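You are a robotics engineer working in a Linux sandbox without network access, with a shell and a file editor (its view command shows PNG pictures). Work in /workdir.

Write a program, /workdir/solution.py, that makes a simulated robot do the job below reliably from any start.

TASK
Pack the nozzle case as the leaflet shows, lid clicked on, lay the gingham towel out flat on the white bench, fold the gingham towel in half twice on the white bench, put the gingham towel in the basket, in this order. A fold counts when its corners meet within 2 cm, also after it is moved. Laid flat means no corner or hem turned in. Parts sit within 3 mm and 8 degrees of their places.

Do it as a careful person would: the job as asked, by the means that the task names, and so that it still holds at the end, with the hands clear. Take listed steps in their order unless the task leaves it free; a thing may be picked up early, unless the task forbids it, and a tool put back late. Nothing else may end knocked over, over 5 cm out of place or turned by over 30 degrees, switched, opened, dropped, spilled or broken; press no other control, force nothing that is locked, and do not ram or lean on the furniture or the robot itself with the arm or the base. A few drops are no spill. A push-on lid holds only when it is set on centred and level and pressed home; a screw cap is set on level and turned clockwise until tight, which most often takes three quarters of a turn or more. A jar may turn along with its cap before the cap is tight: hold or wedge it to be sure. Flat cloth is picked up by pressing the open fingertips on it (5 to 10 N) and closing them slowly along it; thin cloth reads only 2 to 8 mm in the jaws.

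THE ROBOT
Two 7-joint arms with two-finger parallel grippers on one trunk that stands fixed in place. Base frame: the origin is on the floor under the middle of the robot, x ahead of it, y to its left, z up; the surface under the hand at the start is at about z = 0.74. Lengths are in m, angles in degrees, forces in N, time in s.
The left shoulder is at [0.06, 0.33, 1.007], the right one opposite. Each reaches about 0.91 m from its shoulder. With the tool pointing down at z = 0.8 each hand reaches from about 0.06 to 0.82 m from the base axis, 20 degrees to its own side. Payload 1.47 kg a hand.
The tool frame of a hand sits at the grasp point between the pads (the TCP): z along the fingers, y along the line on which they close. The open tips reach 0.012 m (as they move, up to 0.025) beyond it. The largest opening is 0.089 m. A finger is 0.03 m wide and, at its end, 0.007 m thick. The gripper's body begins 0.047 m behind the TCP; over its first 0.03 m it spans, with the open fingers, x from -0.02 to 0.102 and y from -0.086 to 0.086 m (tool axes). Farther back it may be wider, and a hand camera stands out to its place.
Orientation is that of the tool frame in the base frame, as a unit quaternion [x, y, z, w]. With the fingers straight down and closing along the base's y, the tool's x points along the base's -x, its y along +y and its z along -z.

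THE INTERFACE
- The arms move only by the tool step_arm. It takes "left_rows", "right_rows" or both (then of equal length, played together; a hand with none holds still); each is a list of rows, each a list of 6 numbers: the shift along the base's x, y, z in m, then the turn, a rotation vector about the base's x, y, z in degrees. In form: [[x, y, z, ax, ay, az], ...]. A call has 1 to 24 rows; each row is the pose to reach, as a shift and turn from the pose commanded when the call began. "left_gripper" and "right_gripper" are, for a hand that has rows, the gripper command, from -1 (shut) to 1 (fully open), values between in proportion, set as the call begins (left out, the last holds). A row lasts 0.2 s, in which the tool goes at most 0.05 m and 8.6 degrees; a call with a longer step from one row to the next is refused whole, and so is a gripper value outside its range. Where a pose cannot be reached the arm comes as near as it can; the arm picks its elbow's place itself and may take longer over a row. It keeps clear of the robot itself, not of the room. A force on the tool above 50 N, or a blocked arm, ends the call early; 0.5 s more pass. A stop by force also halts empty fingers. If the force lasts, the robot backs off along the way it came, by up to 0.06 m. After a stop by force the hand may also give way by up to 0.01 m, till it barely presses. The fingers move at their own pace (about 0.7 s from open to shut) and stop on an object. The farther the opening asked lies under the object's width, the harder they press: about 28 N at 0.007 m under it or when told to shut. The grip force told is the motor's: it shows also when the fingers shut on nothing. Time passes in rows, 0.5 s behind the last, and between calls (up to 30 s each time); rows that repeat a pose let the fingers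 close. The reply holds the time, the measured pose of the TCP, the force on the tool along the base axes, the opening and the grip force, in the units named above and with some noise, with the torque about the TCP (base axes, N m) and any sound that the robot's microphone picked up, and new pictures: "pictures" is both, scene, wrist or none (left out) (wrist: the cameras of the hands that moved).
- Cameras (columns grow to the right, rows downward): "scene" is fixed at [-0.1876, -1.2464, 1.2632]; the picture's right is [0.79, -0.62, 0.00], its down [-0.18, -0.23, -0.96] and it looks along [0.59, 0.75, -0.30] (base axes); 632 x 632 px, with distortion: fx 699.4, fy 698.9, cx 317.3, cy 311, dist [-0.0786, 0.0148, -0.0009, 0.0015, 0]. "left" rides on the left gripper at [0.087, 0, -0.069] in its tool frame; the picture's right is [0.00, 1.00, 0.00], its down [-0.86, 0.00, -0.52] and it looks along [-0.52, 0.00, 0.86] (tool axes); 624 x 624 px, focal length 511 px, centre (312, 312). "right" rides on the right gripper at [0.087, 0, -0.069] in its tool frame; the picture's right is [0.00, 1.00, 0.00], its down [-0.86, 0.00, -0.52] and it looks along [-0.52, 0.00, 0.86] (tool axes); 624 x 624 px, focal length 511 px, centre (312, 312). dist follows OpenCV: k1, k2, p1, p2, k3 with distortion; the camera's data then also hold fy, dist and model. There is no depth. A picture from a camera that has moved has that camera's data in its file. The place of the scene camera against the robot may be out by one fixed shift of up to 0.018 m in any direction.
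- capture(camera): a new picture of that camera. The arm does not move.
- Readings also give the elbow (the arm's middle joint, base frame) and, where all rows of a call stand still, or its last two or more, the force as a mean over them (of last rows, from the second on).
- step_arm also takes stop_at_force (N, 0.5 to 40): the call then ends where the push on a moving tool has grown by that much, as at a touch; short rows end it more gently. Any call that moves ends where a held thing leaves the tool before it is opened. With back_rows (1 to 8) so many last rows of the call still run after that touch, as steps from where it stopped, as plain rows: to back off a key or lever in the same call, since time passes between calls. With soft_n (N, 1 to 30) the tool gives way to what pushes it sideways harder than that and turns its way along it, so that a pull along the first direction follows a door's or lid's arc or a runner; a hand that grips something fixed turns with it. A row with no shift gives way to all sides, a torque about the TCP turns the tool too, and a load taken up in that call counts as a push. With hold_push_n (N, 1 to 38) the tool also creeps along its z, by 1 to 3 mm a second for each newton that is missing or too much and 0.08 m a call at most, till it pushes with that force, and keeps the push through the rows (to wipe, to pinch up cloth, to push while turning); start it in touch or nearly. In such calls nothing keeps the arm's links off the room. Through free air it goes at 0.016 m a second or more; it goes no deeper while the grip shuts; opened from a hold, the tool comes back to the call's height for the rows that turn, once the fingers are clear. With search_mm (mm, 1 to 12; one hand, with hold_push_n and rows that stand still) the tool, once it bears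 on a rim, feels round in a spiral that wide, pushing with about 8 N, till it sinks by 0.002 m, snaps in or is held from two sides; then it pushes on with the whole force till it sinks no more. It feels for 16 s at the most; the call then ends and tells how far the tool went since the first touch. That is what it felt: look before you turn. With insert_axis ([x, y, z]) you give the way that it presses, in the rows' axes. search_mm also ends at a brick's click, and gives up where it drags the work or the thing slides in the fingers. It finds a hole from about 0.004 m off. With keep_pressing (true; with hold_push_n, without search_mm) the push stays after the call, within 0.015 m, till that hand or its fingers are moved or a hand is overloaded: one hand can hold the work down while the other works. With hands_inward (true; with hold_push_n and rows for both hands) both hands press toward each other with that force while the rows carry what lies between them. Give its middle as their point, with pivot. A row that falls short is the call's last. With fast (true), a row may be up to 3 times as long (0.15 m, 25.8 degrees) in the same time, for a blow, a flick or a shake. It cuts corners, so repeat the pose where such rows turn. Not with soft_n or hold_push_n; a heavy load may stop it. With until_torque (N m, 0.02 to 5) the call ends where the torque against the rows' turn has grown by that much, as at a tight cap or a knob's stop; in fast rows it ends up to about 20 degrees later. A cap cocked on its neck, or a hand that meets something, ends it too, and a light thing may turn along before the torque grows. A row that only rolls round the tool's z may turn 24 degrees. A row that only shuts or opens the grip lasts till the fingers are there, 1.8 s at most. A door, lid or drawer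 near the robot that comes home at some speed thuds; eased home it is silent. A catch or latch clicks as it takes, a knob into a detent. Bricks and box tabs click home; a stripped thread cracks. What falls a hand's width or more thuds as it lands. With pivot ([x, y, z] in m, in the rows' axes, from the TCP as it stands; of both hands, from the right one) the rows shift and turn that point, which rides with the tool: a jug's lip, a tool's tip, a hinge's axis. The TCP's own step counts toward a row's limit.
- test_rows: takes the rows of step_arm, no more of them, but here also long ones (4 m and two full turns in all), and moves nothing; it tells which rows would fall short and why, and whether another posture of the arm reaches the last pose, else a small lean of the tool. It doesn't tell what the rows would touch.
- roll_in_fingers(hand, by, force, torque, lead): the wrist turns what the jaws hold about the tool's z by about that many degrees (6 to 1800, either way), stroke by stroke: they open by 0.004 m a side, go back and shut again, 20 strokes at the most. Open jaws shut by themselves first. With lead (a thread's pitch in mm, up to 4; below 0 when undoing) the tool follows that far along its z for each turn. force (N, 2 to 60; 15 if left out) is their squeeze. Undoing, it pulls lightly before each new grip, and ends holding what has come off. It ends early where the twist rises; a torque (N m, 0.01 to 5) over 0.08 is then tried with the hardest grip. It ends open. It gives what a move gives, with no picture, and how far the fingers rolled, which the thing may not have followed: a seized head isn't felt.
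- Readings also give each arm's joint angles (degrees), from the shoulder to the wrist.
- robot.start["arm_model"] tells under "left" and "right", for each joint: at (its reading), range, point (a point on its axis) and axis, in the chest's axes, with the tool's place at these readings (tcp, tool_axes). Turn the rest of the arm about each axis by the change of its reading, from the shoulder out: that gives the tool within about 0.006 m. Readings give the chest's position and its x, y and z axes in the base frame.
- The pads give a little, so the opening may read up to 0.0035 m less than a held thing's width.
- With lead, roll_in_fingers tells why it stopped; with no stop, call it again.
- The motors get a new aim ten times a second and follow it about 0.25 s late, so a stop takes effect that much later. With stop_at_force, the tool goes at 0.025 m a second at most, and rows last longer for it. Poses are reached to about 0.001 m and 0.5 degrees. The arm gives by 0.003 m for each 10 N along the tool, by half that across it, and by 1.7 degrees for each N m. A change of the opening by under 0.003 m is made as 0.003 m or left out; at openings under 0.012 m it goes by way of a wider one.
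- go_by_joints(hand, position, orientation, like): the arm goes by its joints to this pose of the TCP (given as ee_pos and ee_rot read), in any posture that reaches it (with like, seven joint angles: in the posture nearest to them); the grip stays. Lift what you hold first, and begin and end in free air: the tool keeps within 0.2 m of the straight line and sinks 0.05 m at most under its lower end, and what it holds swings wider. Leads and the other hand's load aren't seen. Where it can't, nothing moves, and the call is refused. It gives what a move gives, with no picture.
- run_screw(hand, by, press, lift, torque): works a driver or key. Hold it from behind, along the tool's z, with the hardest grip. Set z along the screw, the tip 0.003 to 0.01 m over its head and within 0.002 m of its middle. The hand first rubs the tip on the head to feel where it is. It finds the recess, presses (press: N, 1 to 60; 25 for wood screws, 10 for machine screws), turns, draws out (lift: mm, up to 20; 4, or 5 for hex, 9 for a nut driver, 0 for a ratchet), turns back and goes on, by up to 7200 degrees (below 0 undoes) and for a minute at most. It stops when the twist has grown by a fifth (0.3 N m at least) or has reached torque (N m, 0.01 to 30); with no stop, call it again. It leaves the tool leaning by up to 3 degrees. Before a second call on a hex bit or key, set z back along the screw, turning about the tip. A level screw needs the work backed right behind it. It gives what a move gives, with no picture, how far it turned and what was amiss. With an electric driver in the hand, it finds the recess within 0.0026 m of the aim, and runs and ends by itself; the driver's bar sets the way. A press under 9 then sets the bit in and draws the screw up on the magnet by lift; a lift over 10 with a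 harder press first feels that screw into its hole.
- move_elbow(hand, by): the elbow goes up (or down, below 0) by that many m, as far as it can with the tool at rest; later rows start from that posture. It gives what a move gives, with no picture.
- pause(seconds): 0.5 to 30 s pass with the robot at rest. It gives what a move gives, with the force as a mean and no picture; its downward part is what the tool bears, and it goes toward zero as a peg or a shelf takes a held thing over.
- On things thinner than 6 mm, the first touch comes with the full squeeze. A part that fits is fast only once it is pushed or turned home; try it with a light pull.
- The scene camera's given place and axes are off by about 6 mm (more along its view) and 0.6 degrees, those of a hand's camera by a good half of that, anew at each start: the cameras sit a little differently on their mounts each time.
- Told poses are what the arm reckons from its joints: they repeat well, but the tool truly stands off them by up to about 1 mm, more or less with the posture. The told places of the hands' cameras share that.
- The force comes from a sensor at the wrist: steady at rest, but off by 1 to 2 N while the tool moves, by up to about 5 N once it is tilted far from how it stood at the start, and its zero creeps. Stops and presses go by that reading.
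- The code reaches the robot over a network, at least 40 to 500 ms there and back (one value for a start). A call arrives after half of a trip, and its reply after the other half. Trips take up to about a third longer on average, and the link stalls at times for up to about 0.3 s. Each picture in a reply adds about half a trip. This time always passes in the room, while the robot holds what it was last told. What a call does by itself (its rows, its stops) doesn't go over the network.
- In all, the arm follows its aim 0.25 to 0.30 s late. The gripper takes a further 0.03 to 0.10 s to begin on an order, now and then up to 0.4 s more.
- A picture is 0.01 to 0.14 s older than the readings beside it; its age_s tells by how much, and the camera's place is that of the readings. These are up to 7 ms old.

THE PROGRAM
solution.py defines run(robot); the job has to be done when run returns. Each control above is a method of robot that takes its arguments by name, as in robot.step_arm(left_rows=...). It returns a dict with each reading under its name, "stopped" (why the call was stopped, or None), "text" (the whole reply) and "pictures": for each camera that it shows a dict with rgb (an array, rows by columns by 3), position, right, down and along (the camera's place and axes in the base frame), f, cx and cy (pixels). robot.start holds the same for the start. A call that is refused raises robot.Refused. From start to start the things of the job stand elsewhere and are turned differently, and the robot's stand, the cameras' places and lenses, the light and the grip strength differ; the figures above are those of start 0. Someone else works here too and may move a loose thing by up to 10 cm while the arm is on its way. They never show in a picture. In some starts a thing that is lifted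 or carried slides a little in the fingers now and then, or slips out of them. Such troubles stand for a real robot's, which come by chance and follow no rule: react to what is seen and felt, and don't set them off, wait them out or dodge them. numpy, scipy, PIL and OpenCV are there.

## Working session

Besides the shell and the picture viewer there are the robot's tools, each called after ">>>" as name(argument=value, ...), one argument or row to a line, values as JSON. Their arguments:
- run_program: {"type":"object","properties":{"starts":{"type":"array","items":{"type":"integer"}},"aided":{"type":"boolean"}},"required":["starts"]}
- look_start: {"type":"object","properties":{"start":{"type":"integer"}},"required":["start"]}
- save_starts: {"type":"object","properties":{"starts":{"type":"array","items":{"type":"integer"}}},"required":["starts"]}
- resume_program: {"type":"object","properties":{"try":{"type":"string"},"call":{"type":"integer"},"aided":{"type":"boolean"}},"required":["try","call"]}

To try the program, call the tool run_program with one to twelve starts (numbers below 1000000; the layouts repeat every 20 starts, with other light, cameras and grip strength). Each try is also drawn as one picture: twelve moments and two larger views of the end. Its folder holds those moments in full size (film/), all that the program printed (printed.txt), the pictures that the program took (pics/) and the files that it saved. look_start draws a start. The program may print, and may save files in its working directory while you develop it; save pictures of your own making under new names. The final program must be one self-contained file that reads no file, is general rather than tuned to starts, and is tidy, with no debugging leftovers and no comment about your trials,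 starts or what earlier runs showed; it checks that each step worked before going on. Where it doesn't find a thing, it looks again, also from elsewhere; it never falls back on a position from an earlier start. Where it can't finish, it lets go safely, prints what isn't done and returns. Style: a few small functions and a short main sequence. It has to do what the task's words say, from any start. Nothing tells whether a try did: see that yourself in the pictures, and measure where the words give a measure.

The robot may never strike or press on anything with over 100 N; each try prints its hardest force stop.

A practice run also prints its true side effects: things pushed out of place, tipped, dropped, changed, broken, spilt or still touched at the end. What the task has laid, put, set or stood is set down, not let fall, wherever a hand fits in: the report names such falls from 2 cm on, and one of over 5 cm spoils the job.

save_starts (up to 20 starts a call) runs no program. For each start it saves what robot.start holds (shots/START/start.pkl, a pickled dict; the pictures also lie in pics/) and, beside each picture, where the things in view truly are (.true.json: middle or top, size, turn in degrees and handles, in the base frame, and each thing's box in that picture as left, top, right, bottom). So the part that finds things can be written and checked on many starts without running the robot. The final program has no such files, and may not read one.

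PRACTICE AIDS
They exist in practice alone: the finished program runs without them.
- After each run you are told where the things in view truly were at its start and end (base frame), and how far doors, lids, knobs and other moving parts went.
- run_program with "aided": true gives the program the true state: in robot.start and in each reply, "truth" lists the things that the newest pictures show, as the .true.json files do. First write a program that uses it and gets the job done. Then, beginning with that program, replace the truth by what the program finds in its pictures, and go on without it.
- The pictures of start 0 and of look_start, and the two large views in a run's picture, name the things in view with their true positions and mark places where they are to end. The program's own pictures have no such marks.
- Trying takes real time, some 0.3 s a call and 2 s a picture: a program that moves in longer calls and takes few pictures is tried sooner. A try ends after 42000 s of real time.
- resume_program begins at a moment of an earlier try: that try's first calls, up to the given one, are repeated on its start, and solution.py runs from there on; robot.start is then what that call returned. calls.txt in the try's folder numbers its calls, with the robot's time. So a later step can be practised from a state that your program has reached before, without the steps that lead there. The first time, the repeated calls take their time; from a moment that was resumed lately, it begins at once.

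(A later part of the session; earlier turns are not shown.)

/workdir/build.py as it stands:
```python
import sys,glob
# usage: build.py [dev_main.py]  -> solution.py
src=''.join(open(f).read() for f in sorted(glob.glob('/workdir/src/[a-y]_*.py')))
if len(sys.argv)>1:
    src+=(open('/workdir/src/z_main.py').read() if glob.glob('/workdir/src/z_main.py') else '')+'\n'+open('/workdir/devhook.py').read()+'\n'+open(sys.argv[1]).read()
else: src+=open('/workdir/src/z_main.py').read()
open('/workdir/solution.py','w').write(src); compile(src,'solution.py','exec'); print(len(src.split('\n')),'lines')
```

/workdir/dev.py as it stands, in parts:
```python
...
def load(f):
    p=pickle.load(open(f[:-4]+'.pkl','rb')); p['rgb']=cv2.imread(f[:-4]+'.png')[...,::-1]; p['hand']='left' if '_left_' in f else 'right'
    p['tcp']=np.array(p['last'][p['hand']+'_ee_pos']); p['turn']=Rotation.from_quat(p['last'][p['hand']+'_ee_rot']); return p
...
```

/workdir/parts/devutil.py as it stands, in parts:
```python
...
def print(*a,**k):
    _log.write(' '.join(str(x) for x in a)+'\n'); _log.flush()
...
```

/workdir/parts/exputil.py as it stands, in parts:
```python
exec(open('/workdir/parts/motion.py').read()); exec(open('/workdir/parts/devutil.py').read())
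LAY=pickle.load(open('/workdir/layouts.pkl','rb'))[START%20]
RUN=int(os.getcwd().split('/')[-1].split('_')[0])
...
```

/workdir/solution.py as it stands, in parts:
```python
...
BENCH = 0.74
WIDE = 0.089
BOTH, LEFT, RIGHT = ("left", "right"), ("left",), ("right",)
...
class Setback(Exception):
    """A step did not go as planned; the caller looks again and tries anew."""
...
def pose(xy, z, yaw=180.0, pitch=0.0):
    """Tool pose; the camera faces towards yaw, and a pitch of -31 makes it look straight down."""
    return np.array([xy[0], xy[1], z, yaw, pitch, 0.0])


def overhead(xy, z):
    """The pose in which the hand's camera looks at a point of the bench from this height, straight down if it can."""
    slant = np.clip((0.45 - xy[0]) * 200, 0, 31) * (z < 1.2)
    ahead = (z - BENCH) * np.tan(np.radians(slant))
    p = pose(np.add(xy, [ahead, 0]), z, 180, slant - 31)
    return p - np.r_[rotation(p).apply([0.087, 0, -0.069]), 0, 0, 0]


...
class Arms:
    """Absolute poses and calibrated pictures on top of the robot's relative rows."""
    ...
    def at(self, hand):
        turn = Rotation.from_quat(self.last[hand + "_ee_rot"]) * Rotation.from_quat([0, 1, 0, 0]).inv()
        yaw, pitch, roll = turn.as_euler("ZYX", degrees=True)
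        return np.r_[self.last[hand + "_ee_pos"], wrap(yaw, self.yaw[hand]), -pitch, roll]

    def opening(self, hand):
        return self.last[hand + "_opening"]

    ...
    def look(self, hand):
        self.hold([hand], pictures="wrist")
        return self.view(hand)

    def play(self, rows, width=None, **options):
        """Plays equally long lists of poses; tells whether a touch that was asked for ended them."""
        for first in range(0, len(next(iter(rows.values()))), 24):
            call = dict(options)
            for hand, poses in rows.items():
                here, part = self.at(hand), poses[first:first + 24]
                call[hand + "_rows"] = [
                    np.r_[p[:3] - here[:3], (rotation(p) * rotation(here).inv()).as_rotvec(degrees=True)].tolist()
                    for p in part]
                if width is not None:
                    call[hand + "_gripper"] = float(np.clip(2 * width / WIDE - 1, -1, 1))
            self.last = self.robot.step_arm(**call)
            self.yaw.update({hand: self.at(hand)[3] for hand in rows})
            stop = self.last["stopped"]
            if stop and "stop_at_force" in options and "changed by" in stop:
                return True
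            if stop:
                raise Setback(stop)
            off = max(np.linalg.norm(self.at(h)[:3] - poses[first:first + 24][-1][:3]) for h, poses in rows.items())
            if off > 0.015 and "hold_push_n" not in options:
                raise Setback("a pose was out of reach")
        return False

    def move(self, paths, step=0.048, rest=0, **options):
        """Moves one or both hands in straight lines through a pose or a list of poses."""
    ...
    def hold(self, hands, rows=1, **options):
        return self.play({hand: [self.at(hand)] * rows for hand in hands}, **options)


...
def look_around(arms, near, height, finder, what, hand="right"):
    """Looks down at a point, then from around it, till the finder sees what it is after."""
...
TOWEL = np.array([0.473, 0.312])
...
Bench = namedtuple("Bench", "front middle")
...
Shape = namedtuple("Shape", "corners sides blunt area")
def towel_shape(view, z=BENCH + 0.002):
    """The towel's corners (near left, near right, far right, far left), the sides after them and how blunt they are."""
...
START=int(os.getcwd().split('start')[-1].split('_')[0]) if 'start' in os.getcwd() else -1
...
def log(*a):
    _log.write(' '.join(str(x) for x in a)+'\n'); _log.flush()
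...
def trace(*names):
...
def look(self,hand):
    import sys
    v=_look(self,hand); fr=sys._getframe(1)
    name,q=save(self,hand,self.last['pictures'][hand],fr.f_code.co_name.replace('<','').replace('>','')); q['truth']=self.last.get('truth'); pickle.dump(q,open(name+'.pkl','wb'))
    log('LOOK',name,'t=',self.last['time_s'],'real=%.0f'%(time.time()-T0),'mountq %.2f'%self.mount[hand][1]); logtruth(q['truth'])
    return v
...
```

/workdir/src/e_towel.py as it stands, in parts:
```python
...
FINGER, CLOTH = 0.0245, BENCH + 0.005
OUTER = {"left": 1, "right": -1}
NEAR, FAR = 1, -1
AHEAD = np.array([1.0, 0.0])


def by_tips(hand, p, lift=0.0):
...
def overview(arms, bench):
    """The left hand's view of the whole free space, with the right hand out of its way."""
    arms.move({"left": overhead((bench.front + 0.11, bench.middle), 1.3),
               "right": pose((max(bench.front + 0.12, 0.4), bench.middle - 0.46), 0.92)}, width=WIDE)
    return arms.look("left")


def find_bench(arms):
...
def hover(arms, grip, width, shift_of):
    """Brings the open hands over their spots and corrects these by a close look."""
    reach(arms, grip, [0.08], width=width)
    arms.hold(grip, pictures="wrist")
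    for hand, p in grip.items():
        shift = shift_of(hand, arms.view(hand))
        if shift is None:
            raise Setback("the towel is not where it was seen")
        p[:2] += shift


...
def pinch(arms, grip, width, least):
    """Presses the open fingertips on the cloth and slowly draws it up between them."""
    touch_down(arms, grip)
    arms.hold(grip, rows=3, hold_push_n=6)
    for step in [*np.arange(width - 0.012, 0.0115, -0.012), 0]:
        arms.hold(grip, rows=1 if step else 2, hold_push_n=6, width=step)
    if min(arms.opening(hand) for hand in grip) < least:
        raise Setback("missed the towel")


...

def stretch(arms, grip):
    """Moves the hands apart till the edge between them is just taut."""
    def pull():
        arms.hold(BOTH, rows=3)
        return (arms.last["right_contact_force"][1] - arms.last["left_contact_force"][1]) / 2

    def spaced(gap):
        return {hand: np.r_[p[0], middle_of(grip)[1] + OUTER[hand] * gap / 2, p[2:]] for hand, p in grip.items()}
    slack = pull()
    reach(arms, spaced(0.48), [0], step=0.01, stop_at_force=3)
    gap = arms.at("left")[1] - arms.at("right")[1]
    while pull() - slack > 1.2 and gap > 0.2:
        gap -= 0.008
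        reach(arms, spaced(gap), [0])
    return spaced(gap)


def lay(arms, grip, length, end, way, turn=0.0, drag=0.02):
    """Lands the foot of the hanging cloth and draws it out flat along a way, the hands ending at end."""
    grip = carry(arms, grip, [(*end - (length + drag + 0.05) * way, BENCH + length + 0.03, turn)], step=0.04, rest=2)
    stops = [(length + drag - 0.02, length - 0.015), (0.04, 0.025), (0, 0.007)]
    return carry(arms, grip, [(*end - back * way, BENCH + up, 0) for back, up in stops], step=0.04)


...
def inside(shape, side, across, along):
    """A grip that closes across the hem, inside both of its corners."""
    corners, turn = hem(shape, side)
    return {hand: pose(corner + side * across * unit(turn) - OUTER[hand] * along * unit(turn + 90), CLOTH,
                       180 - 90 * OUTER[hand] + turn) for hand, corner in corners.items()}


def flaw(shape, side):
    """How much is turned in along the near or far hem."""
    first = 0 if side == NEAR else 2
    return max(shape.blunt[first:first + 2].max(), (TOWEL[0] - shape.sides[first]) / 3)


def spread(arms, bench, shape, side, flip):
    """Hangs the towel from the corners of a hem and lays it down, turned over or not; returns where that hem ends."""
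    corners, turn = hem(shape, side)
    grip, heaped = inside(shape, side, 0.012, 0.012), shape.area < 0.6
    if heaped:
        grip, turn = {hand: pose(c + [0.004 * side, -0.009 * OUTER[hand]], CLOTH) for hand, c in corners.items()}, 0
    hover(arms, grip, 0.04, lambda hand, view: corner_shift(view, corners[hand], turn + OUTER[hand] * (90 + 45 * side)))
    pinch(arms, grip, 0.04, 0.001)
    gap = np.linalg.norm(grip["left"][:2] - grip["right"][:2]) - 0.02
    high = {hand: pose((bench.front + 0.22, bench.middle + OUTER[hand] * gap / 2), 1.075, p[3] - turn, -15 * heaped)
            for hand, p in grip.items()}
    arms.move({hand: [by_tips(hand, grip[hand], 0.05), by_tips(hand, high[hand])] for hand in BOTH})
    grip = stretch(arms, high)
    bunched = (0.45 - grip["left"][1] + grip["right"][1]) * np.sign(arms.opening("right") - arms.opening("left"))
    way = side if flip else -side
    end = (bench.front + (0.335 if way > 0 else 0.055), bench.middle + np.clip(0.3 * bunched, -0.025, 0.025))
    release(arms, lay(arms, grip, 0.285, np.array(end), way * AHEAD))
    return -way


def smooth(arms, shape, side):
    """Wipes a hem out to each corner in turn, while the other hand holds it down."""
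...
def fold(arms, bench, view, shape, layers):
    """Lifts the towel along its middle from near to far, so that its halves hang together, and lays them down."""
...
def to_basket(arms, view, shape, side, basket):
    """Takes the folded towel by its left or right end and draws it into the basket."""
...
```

```bash
cd /workdir && python3 - <<'E'
s=open('src/e_towel.py').read()
s=s.replace('''    grip, heaped = inside(shape, side, 0.012, 0.012), shape.area < 0.6
    if heaped:
        grip, turn = {hand: pose(c + [0.004 * side, -0.009 * OUTER[hand]], CLOTH) for hand, c in corners.items()}, 0
''','''    grip, heaped = inside(shape, side, 0.01, 0.01), shape.area < 0.6
    if heaped:
        grip, turn = {hand: pose(corner + TIP[hand], CLOTH) for hand, corner in corners.items()}, 0
''')
s=s.replace('''AHEAD = np.array([1.0, 0.0])
''','''AHEAD = np.array([1.0, 0.0])
TIP = {"left": (-0.001, -0.013), "right": (0.003, 0.008)}
''')
s=s.replace('''def stretch(arms, grip):''','''def put_down(arms, bench):
    """Draws whatever cloth is still held down onto the bench, lets go and lifts both hands clear."""
    holding = [hand for hand in BOTH if 0.0005 < arms.opening(hand) < 0.015 and arms.at(hand)[2] > BENCH + 0.06]
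    if len(holding) == 1:
        (hand,), (other,) = holding, set(BOTH) - set(holding)
        arms.move({other: pose((max(bench.front + 0.12, 0.4), bench.middle + 0.42 * OUTER[other]), 1.0)}, width=0.04)
        way = [(0.24, 0.0, 1.3), (0.24, -0.17, 1.26), (0.12, 0.16, 0.85), (0.1, 0.19, 0.78)]
        arms.move({hand: [pose((bench.front + x, bench.middle + y * OUTER[hand]), z) for x, y, z in way]}, step=0.04)
    elif holding:
        lay(arms, {hand: arms.at(hand) for hand in BOTH}, 0.285, np.array([bench.front + 0.07, bench.middle]), -AHEAD)
    arms.hold(BOTH, width=0.04)
    arms.move({hand: np.r_[arms.at(hand)[:2], max(arms.at(hand)[2], 0.87), arms.at(hand)[3:]] for hand in BOTH})


def stretch(arms, grip):''')
open('src/e_towel.py','w').write(s)
E
cat > m_c3.py <<'E'
trace('free_bench','find_basket','weave_shift','corner_shift')
def state(arms,bench,tag):
    view=overview(arms,bench); s=towel_shape(view)
    log('STATE',tag,np.round(s.sides*1000).astype(int).tolist(),np.round(s.blunt*1000).astype(int).tolist(),'%.3f'%s.area); return view,s
def after(name,tag):
    f=globals()[name]
    def g(arms,*a,**k):
        r=f(arms,*a,**k)
        if name=='stretch': log('GAP %.0f'%((r['left'][1]-r['right'][1])*1000))
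        if STAGE[0]: scene(arms,tag+STAGE[0])
        return r
    globals()[name]=g
STAGE=['']; after('pinch','pinched'); after('lay','laid'); after('stretch','')
_carry=carry
def carry(arms,grip,stops,**o):
    r=_carry(arms,grip,stops,**o)
    if STAGE[0] and (o.get('rest') or STAGE[0]=='3'): scene(arms,'hang'+STAGE[0])
    return r
def is_flat(s): return max(flaw(s,NEAR),flaw(s,FAR))<0.014 and s.sides[[1,3]].min()>0.298 and s.area>0.965
def flatten(arms,bench):
    held,ready,smoothed,tag=FAR,False,False,'start'
    for k in range(7):
        view,s=state(arms,bench,tag)
        if smoothed and is_flat(s): return view,s
        try:
            if ready and s.area>0.95:
                ready,smoothed,tag=False,True,'wiped'; smooth(arms,s,-held); smooth(arms,s,held)
            else:
                flip=s.area<0.6 or flaw(s,-held)>max(0.02,flaw(s,held)); side=NEAR if s.area<0.6 else held if flip else -held
                tag=f'spread{"nf"[int(flip)]}{side}'; ready,smoothed=False,False
                held=spread(arms,bench,s,side,flip); ready=not flip
        except Setback as e:
            log('MISS',e); put_down(arms,bench); tag='spreadmiss'
    raise Setback('not flat')
def body(arms):
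    global OPEN,INSET
    v=START%100%20
    bench=find_bench(arms); log('BENCH',bench); f,m=bench
    view,s=flatten(arms,bench)
    STAGE[0]='1'; fold(arms,bench,view,s,1); view,s=state(arms,bench,'fold1')
    STAGE[0]='2'; side=fold(arms,bench,view,s,2)
    B=look_around(arms,(f+0.17,m+0.39),0.52,find_basket,'basket','left')[0]; view,s=state(arms,bench,'fold2')
    OPEN,INSET,k=[(0.05,0.017,1),(0.06,0.024,1),(0.045,0.008,-1)][v%3]; log('VAR',OPEN,INSET,k)
    STAGE[0]='3'; to_basket(arms,view,s,side*k,B)
    arms.move({'left':overhead((max(B[0],0.46),B[1]),1.15)},width=WIDE); arms.look('left'); log('STATE basket')
def run(robot):
    arms=Arms(robot); log(arms.mount)
    try: body(arms); print('done',arms.last['time_s'])
    except Setback as e:
        log('SETBACK',e); print('setback',str(e)[:80]); scene(arms,'setback')
E
python3 build.py m_c3.py
cat > t_fake.py <<'E'
# offline: kinematic stand-in for the robot, to catch plain errors and refused rows
import sys,os,pickle,numpy as np
os.makedirs('/tmp/fk_start0',exist_ok=True); os.chdir('/tmp/fk_start0')
exec(open('/workdir/solution.py').read())
LAY=pickle.load(open('/workdir/layouts.pkl','rb'))
class Fake:
    def __init__(s):
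        s.start=dict(pickle.load(open('/workdir/shots/0/start.pkl','rb'))); s.start['pictures']={}; s.last=dict(s.start); s.notes=[]
    def step_arm(s,**k):
        l=dict(s.last); l['stopped']=None; l['text']=''
        for h in BOTH:
            if h+'_rows' in k:
                R=np.array(k[h+'_rows']); d=np.diff(np.vstack([np.zeros(6),R]),axis=0)
                assert np.linalg.norm(d[:,:3],axis=1).max()<=0.05 and np.linalg.norm(d[:,3:],axis=1).max()<=8.6,(h,np.abs(d).max(0))
                l[h+'_ee_pos']=(np.array(l[h+'_ee_pos'])+R[-1,:3]).tolist(); r=Rotation.from_rotvec(R[-1,3:],degrees=True)*Rotation.from_quat(l[h+'_ee_rot']); l[h+'_ee_rot']=r.as_quat().tolist()
                if h+'_gripper' in k: l[h+'_opening']=max((k[h+'_gripper']+1)*WIDE/2,0.005)
                if k.get('hold_push_n')==6 and k.get(h+'_gripper')==-1: s.notes.append(h[0]+'%.0f/%.0f/%.0f'%tuple(A.at(h)[3:]))
        l['time_s']+=0.2*len(R)+0.7; s.last=l; return l
    def capture(s,**k): return None
scene=lambda *a:None; corner_shift=weave_shift=lambda *a:np.zeros(2); Arms.view=lambda s,h:None; Arms.look=lambda s,h:None
def rect(x,y,dx,dy): return Shape(np.array([[x,y+dy/2],[x,y-dy/2],[x+dx,y-dy/2],[x+dx,y+dy/2]]),np.array([dy,dx,dy,dx]),np.zeros(4),dx*dy/TOWEL.prod())
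OPEN,INSET=0.05,0.017
for n in range(20):
    r=Fake(); A=Arms(r); l=LAY[n]; b=Bench(l['front']-0.005,(l['tray']+l['basket'])/2); f,m=b
    overview(A,b); spread(A,b,rect(f+.15,m,.1,.28),NEAR,True); overview(A,b); spread(A,b,rect(f+.04,m,.3,.47),NEAR,False); overview(A,b); s=rect(f+.03,m,.312,.473)
    smooth(A,s,FAR); smooth(A,s,NEAR); overview(A,b); k=fold(A,b,None,s,1); y=np.clip(.03,m-.06,m+.06); overview(A,b)
    k2=fold(A,b,None,rect(np.clip(.36,f+.06,f+.08)-.015,y,.23,.312),2); overview(A,b)
    to_basket(A,None,rect(np.clip(.36,f+.06,f+.16)-.015,y,.15,.23),k2,np.r_[f+.18,m+.39,0]); put_down(A,b)
    print(n,k,k2,*r.notes,round(A.last['time_s']))
E
python3 t_fake.py
```

```text
874 lines
0 -1 -1 l180/-0/0 r180/-0/0 l90/-0/-0 r270/-0/0 l180/-8/0 r180/-8/0 l180/-8/0 r180/-8/-0 l180/-0/0 188
1 1 1 l180/-0/0 r180/-0/0 l90/-0/-0 r270/-0/0 l180/-8/0 r180/-8/0 l180/-8/-0 r180/-8/-0 l180/-0/0 188
2 1 1 l180/-0/0 r180/-0/0 l90/-0/-0 r270/-0/-0 l180/-8/0 r180/-8/0 l180/-8/0 r180/-8/0 l180/-0/0 188
3 1 -1 l180/-0/0 r180/-0/0 l90/0/-0 r270/-0/0 l180/-8/0 r180/-8/0 l180/-8/-0 r180/-8/0 l180/-0/0 188
4 1 1 l180/-0/0 r180/-0/0 l90/-0/0 r270/-0/0 l180/-8/-0 r180/-8/0 l180/-8/0 r180/-8/0 l180/-0/0 189
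5 1 1 l180/-0/0 r180/-0/0 l90/0/0 r270/-0/0 l180/-8/0 r180/-8/0 l180/-8/-0 r180/-8/0 l180/-0/0 188
6 -1 -1 l180/-0/0 r180/-0/0 l90/-0/0 r270/-0/0 l180/-8/-0 r180/-8/0 l180/-8/0 r180/-8/0 l180/-0/0 195
7 -1 -1 l180/-0/0 r180/-0/0 l90/-0/-0 r270/-0/0 l180/-8/0 r180/-8/0 l180/-8/0 r180/-8/0 l180/-0/0 195
8 -1 -1 l180/-0/0 r180/-0/0 l90/0/0 r270/-0/0 l180/-8/0 r180/-8/0 l180/-8/0 r180/-8/-0 l180/-0/0 189
9 1 1 l180/-0/0 r180/-0/0 l90/-0/0 r270/-0/0 l180/-8/0 r180/-8/0 l180/-8/-0 r180/-8/-0 l180/-0/0 188
10 1 1 l180/-0/0 r180/-0/0 l90/-0/0 r270/-0/0 l180/-8/0 r180/-8/0 l180/-8/-0 r180/-8/0 l180/-0/0 188
11 -1 -1 l180/-0/0 r180/-0/0 l90/-0/0 r270/-0/0 l180/-8/0 r180/-8/0 l180/-8/0 r180/-8/0 l180/-0/0 188
12 1 1 l180/-0/0 r180/-0/0 l90/-0/0 r270/-0/0 l180/-8/0 r180/-8/0 l180/-8/-0 r180/-8/0 l180/-0/0 187
13 1 -1 l180/-0/0 r180/-0/0 l90/-0/0 r270/-0/0 l180/-8/0 r180/-8/0 l180/-8/-0 r180/-8/0 l180/-0/0 189
14 1 1 l180/-0/0 r180/-0/0 l90/-0/0 r270/-0/0 l180/-8/0 r180/-8/0 l180/-8/0 r180/-8/0 l180/-0/0 188
15 -1 -1 l180/-0/0 r180/-0/0 l90/0/-0 r270/-0/0 l180/-8/0 r180/-8/0 l180/-8/0 r180/-8/-0 l180/-0/0 189
16 1 1 l180/-0/0 r180/-0/0 l90/-0/0 r270/-0/0 l180/-8/0 r180/-8/0 l180/-8/0 r180/-8/0 l180/-0/0 188
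17 1 1 l180/-0/0 r180/-0/0 l90/-0/0 r270/-0/0 l180/-8/0 r180/-8/0 l180/-8/-0 r180/-8/0 l180/-0/0 188
18 -1 -1 l180/-0/0 r180/-0/0 l90/-0/0 r270/-0/0 l180/-8/0 r180/-8/0 l180/-8/-0 r180/-8/0 l180/-0/0 190
19 -1 -1 l180/-0/0 r180/-0/0 l90/-0/-0 r270/-0/0 l180/-8/0 r180/-8/0 l180/-8/0 r180/-8/0 l180/-0/0 189
```

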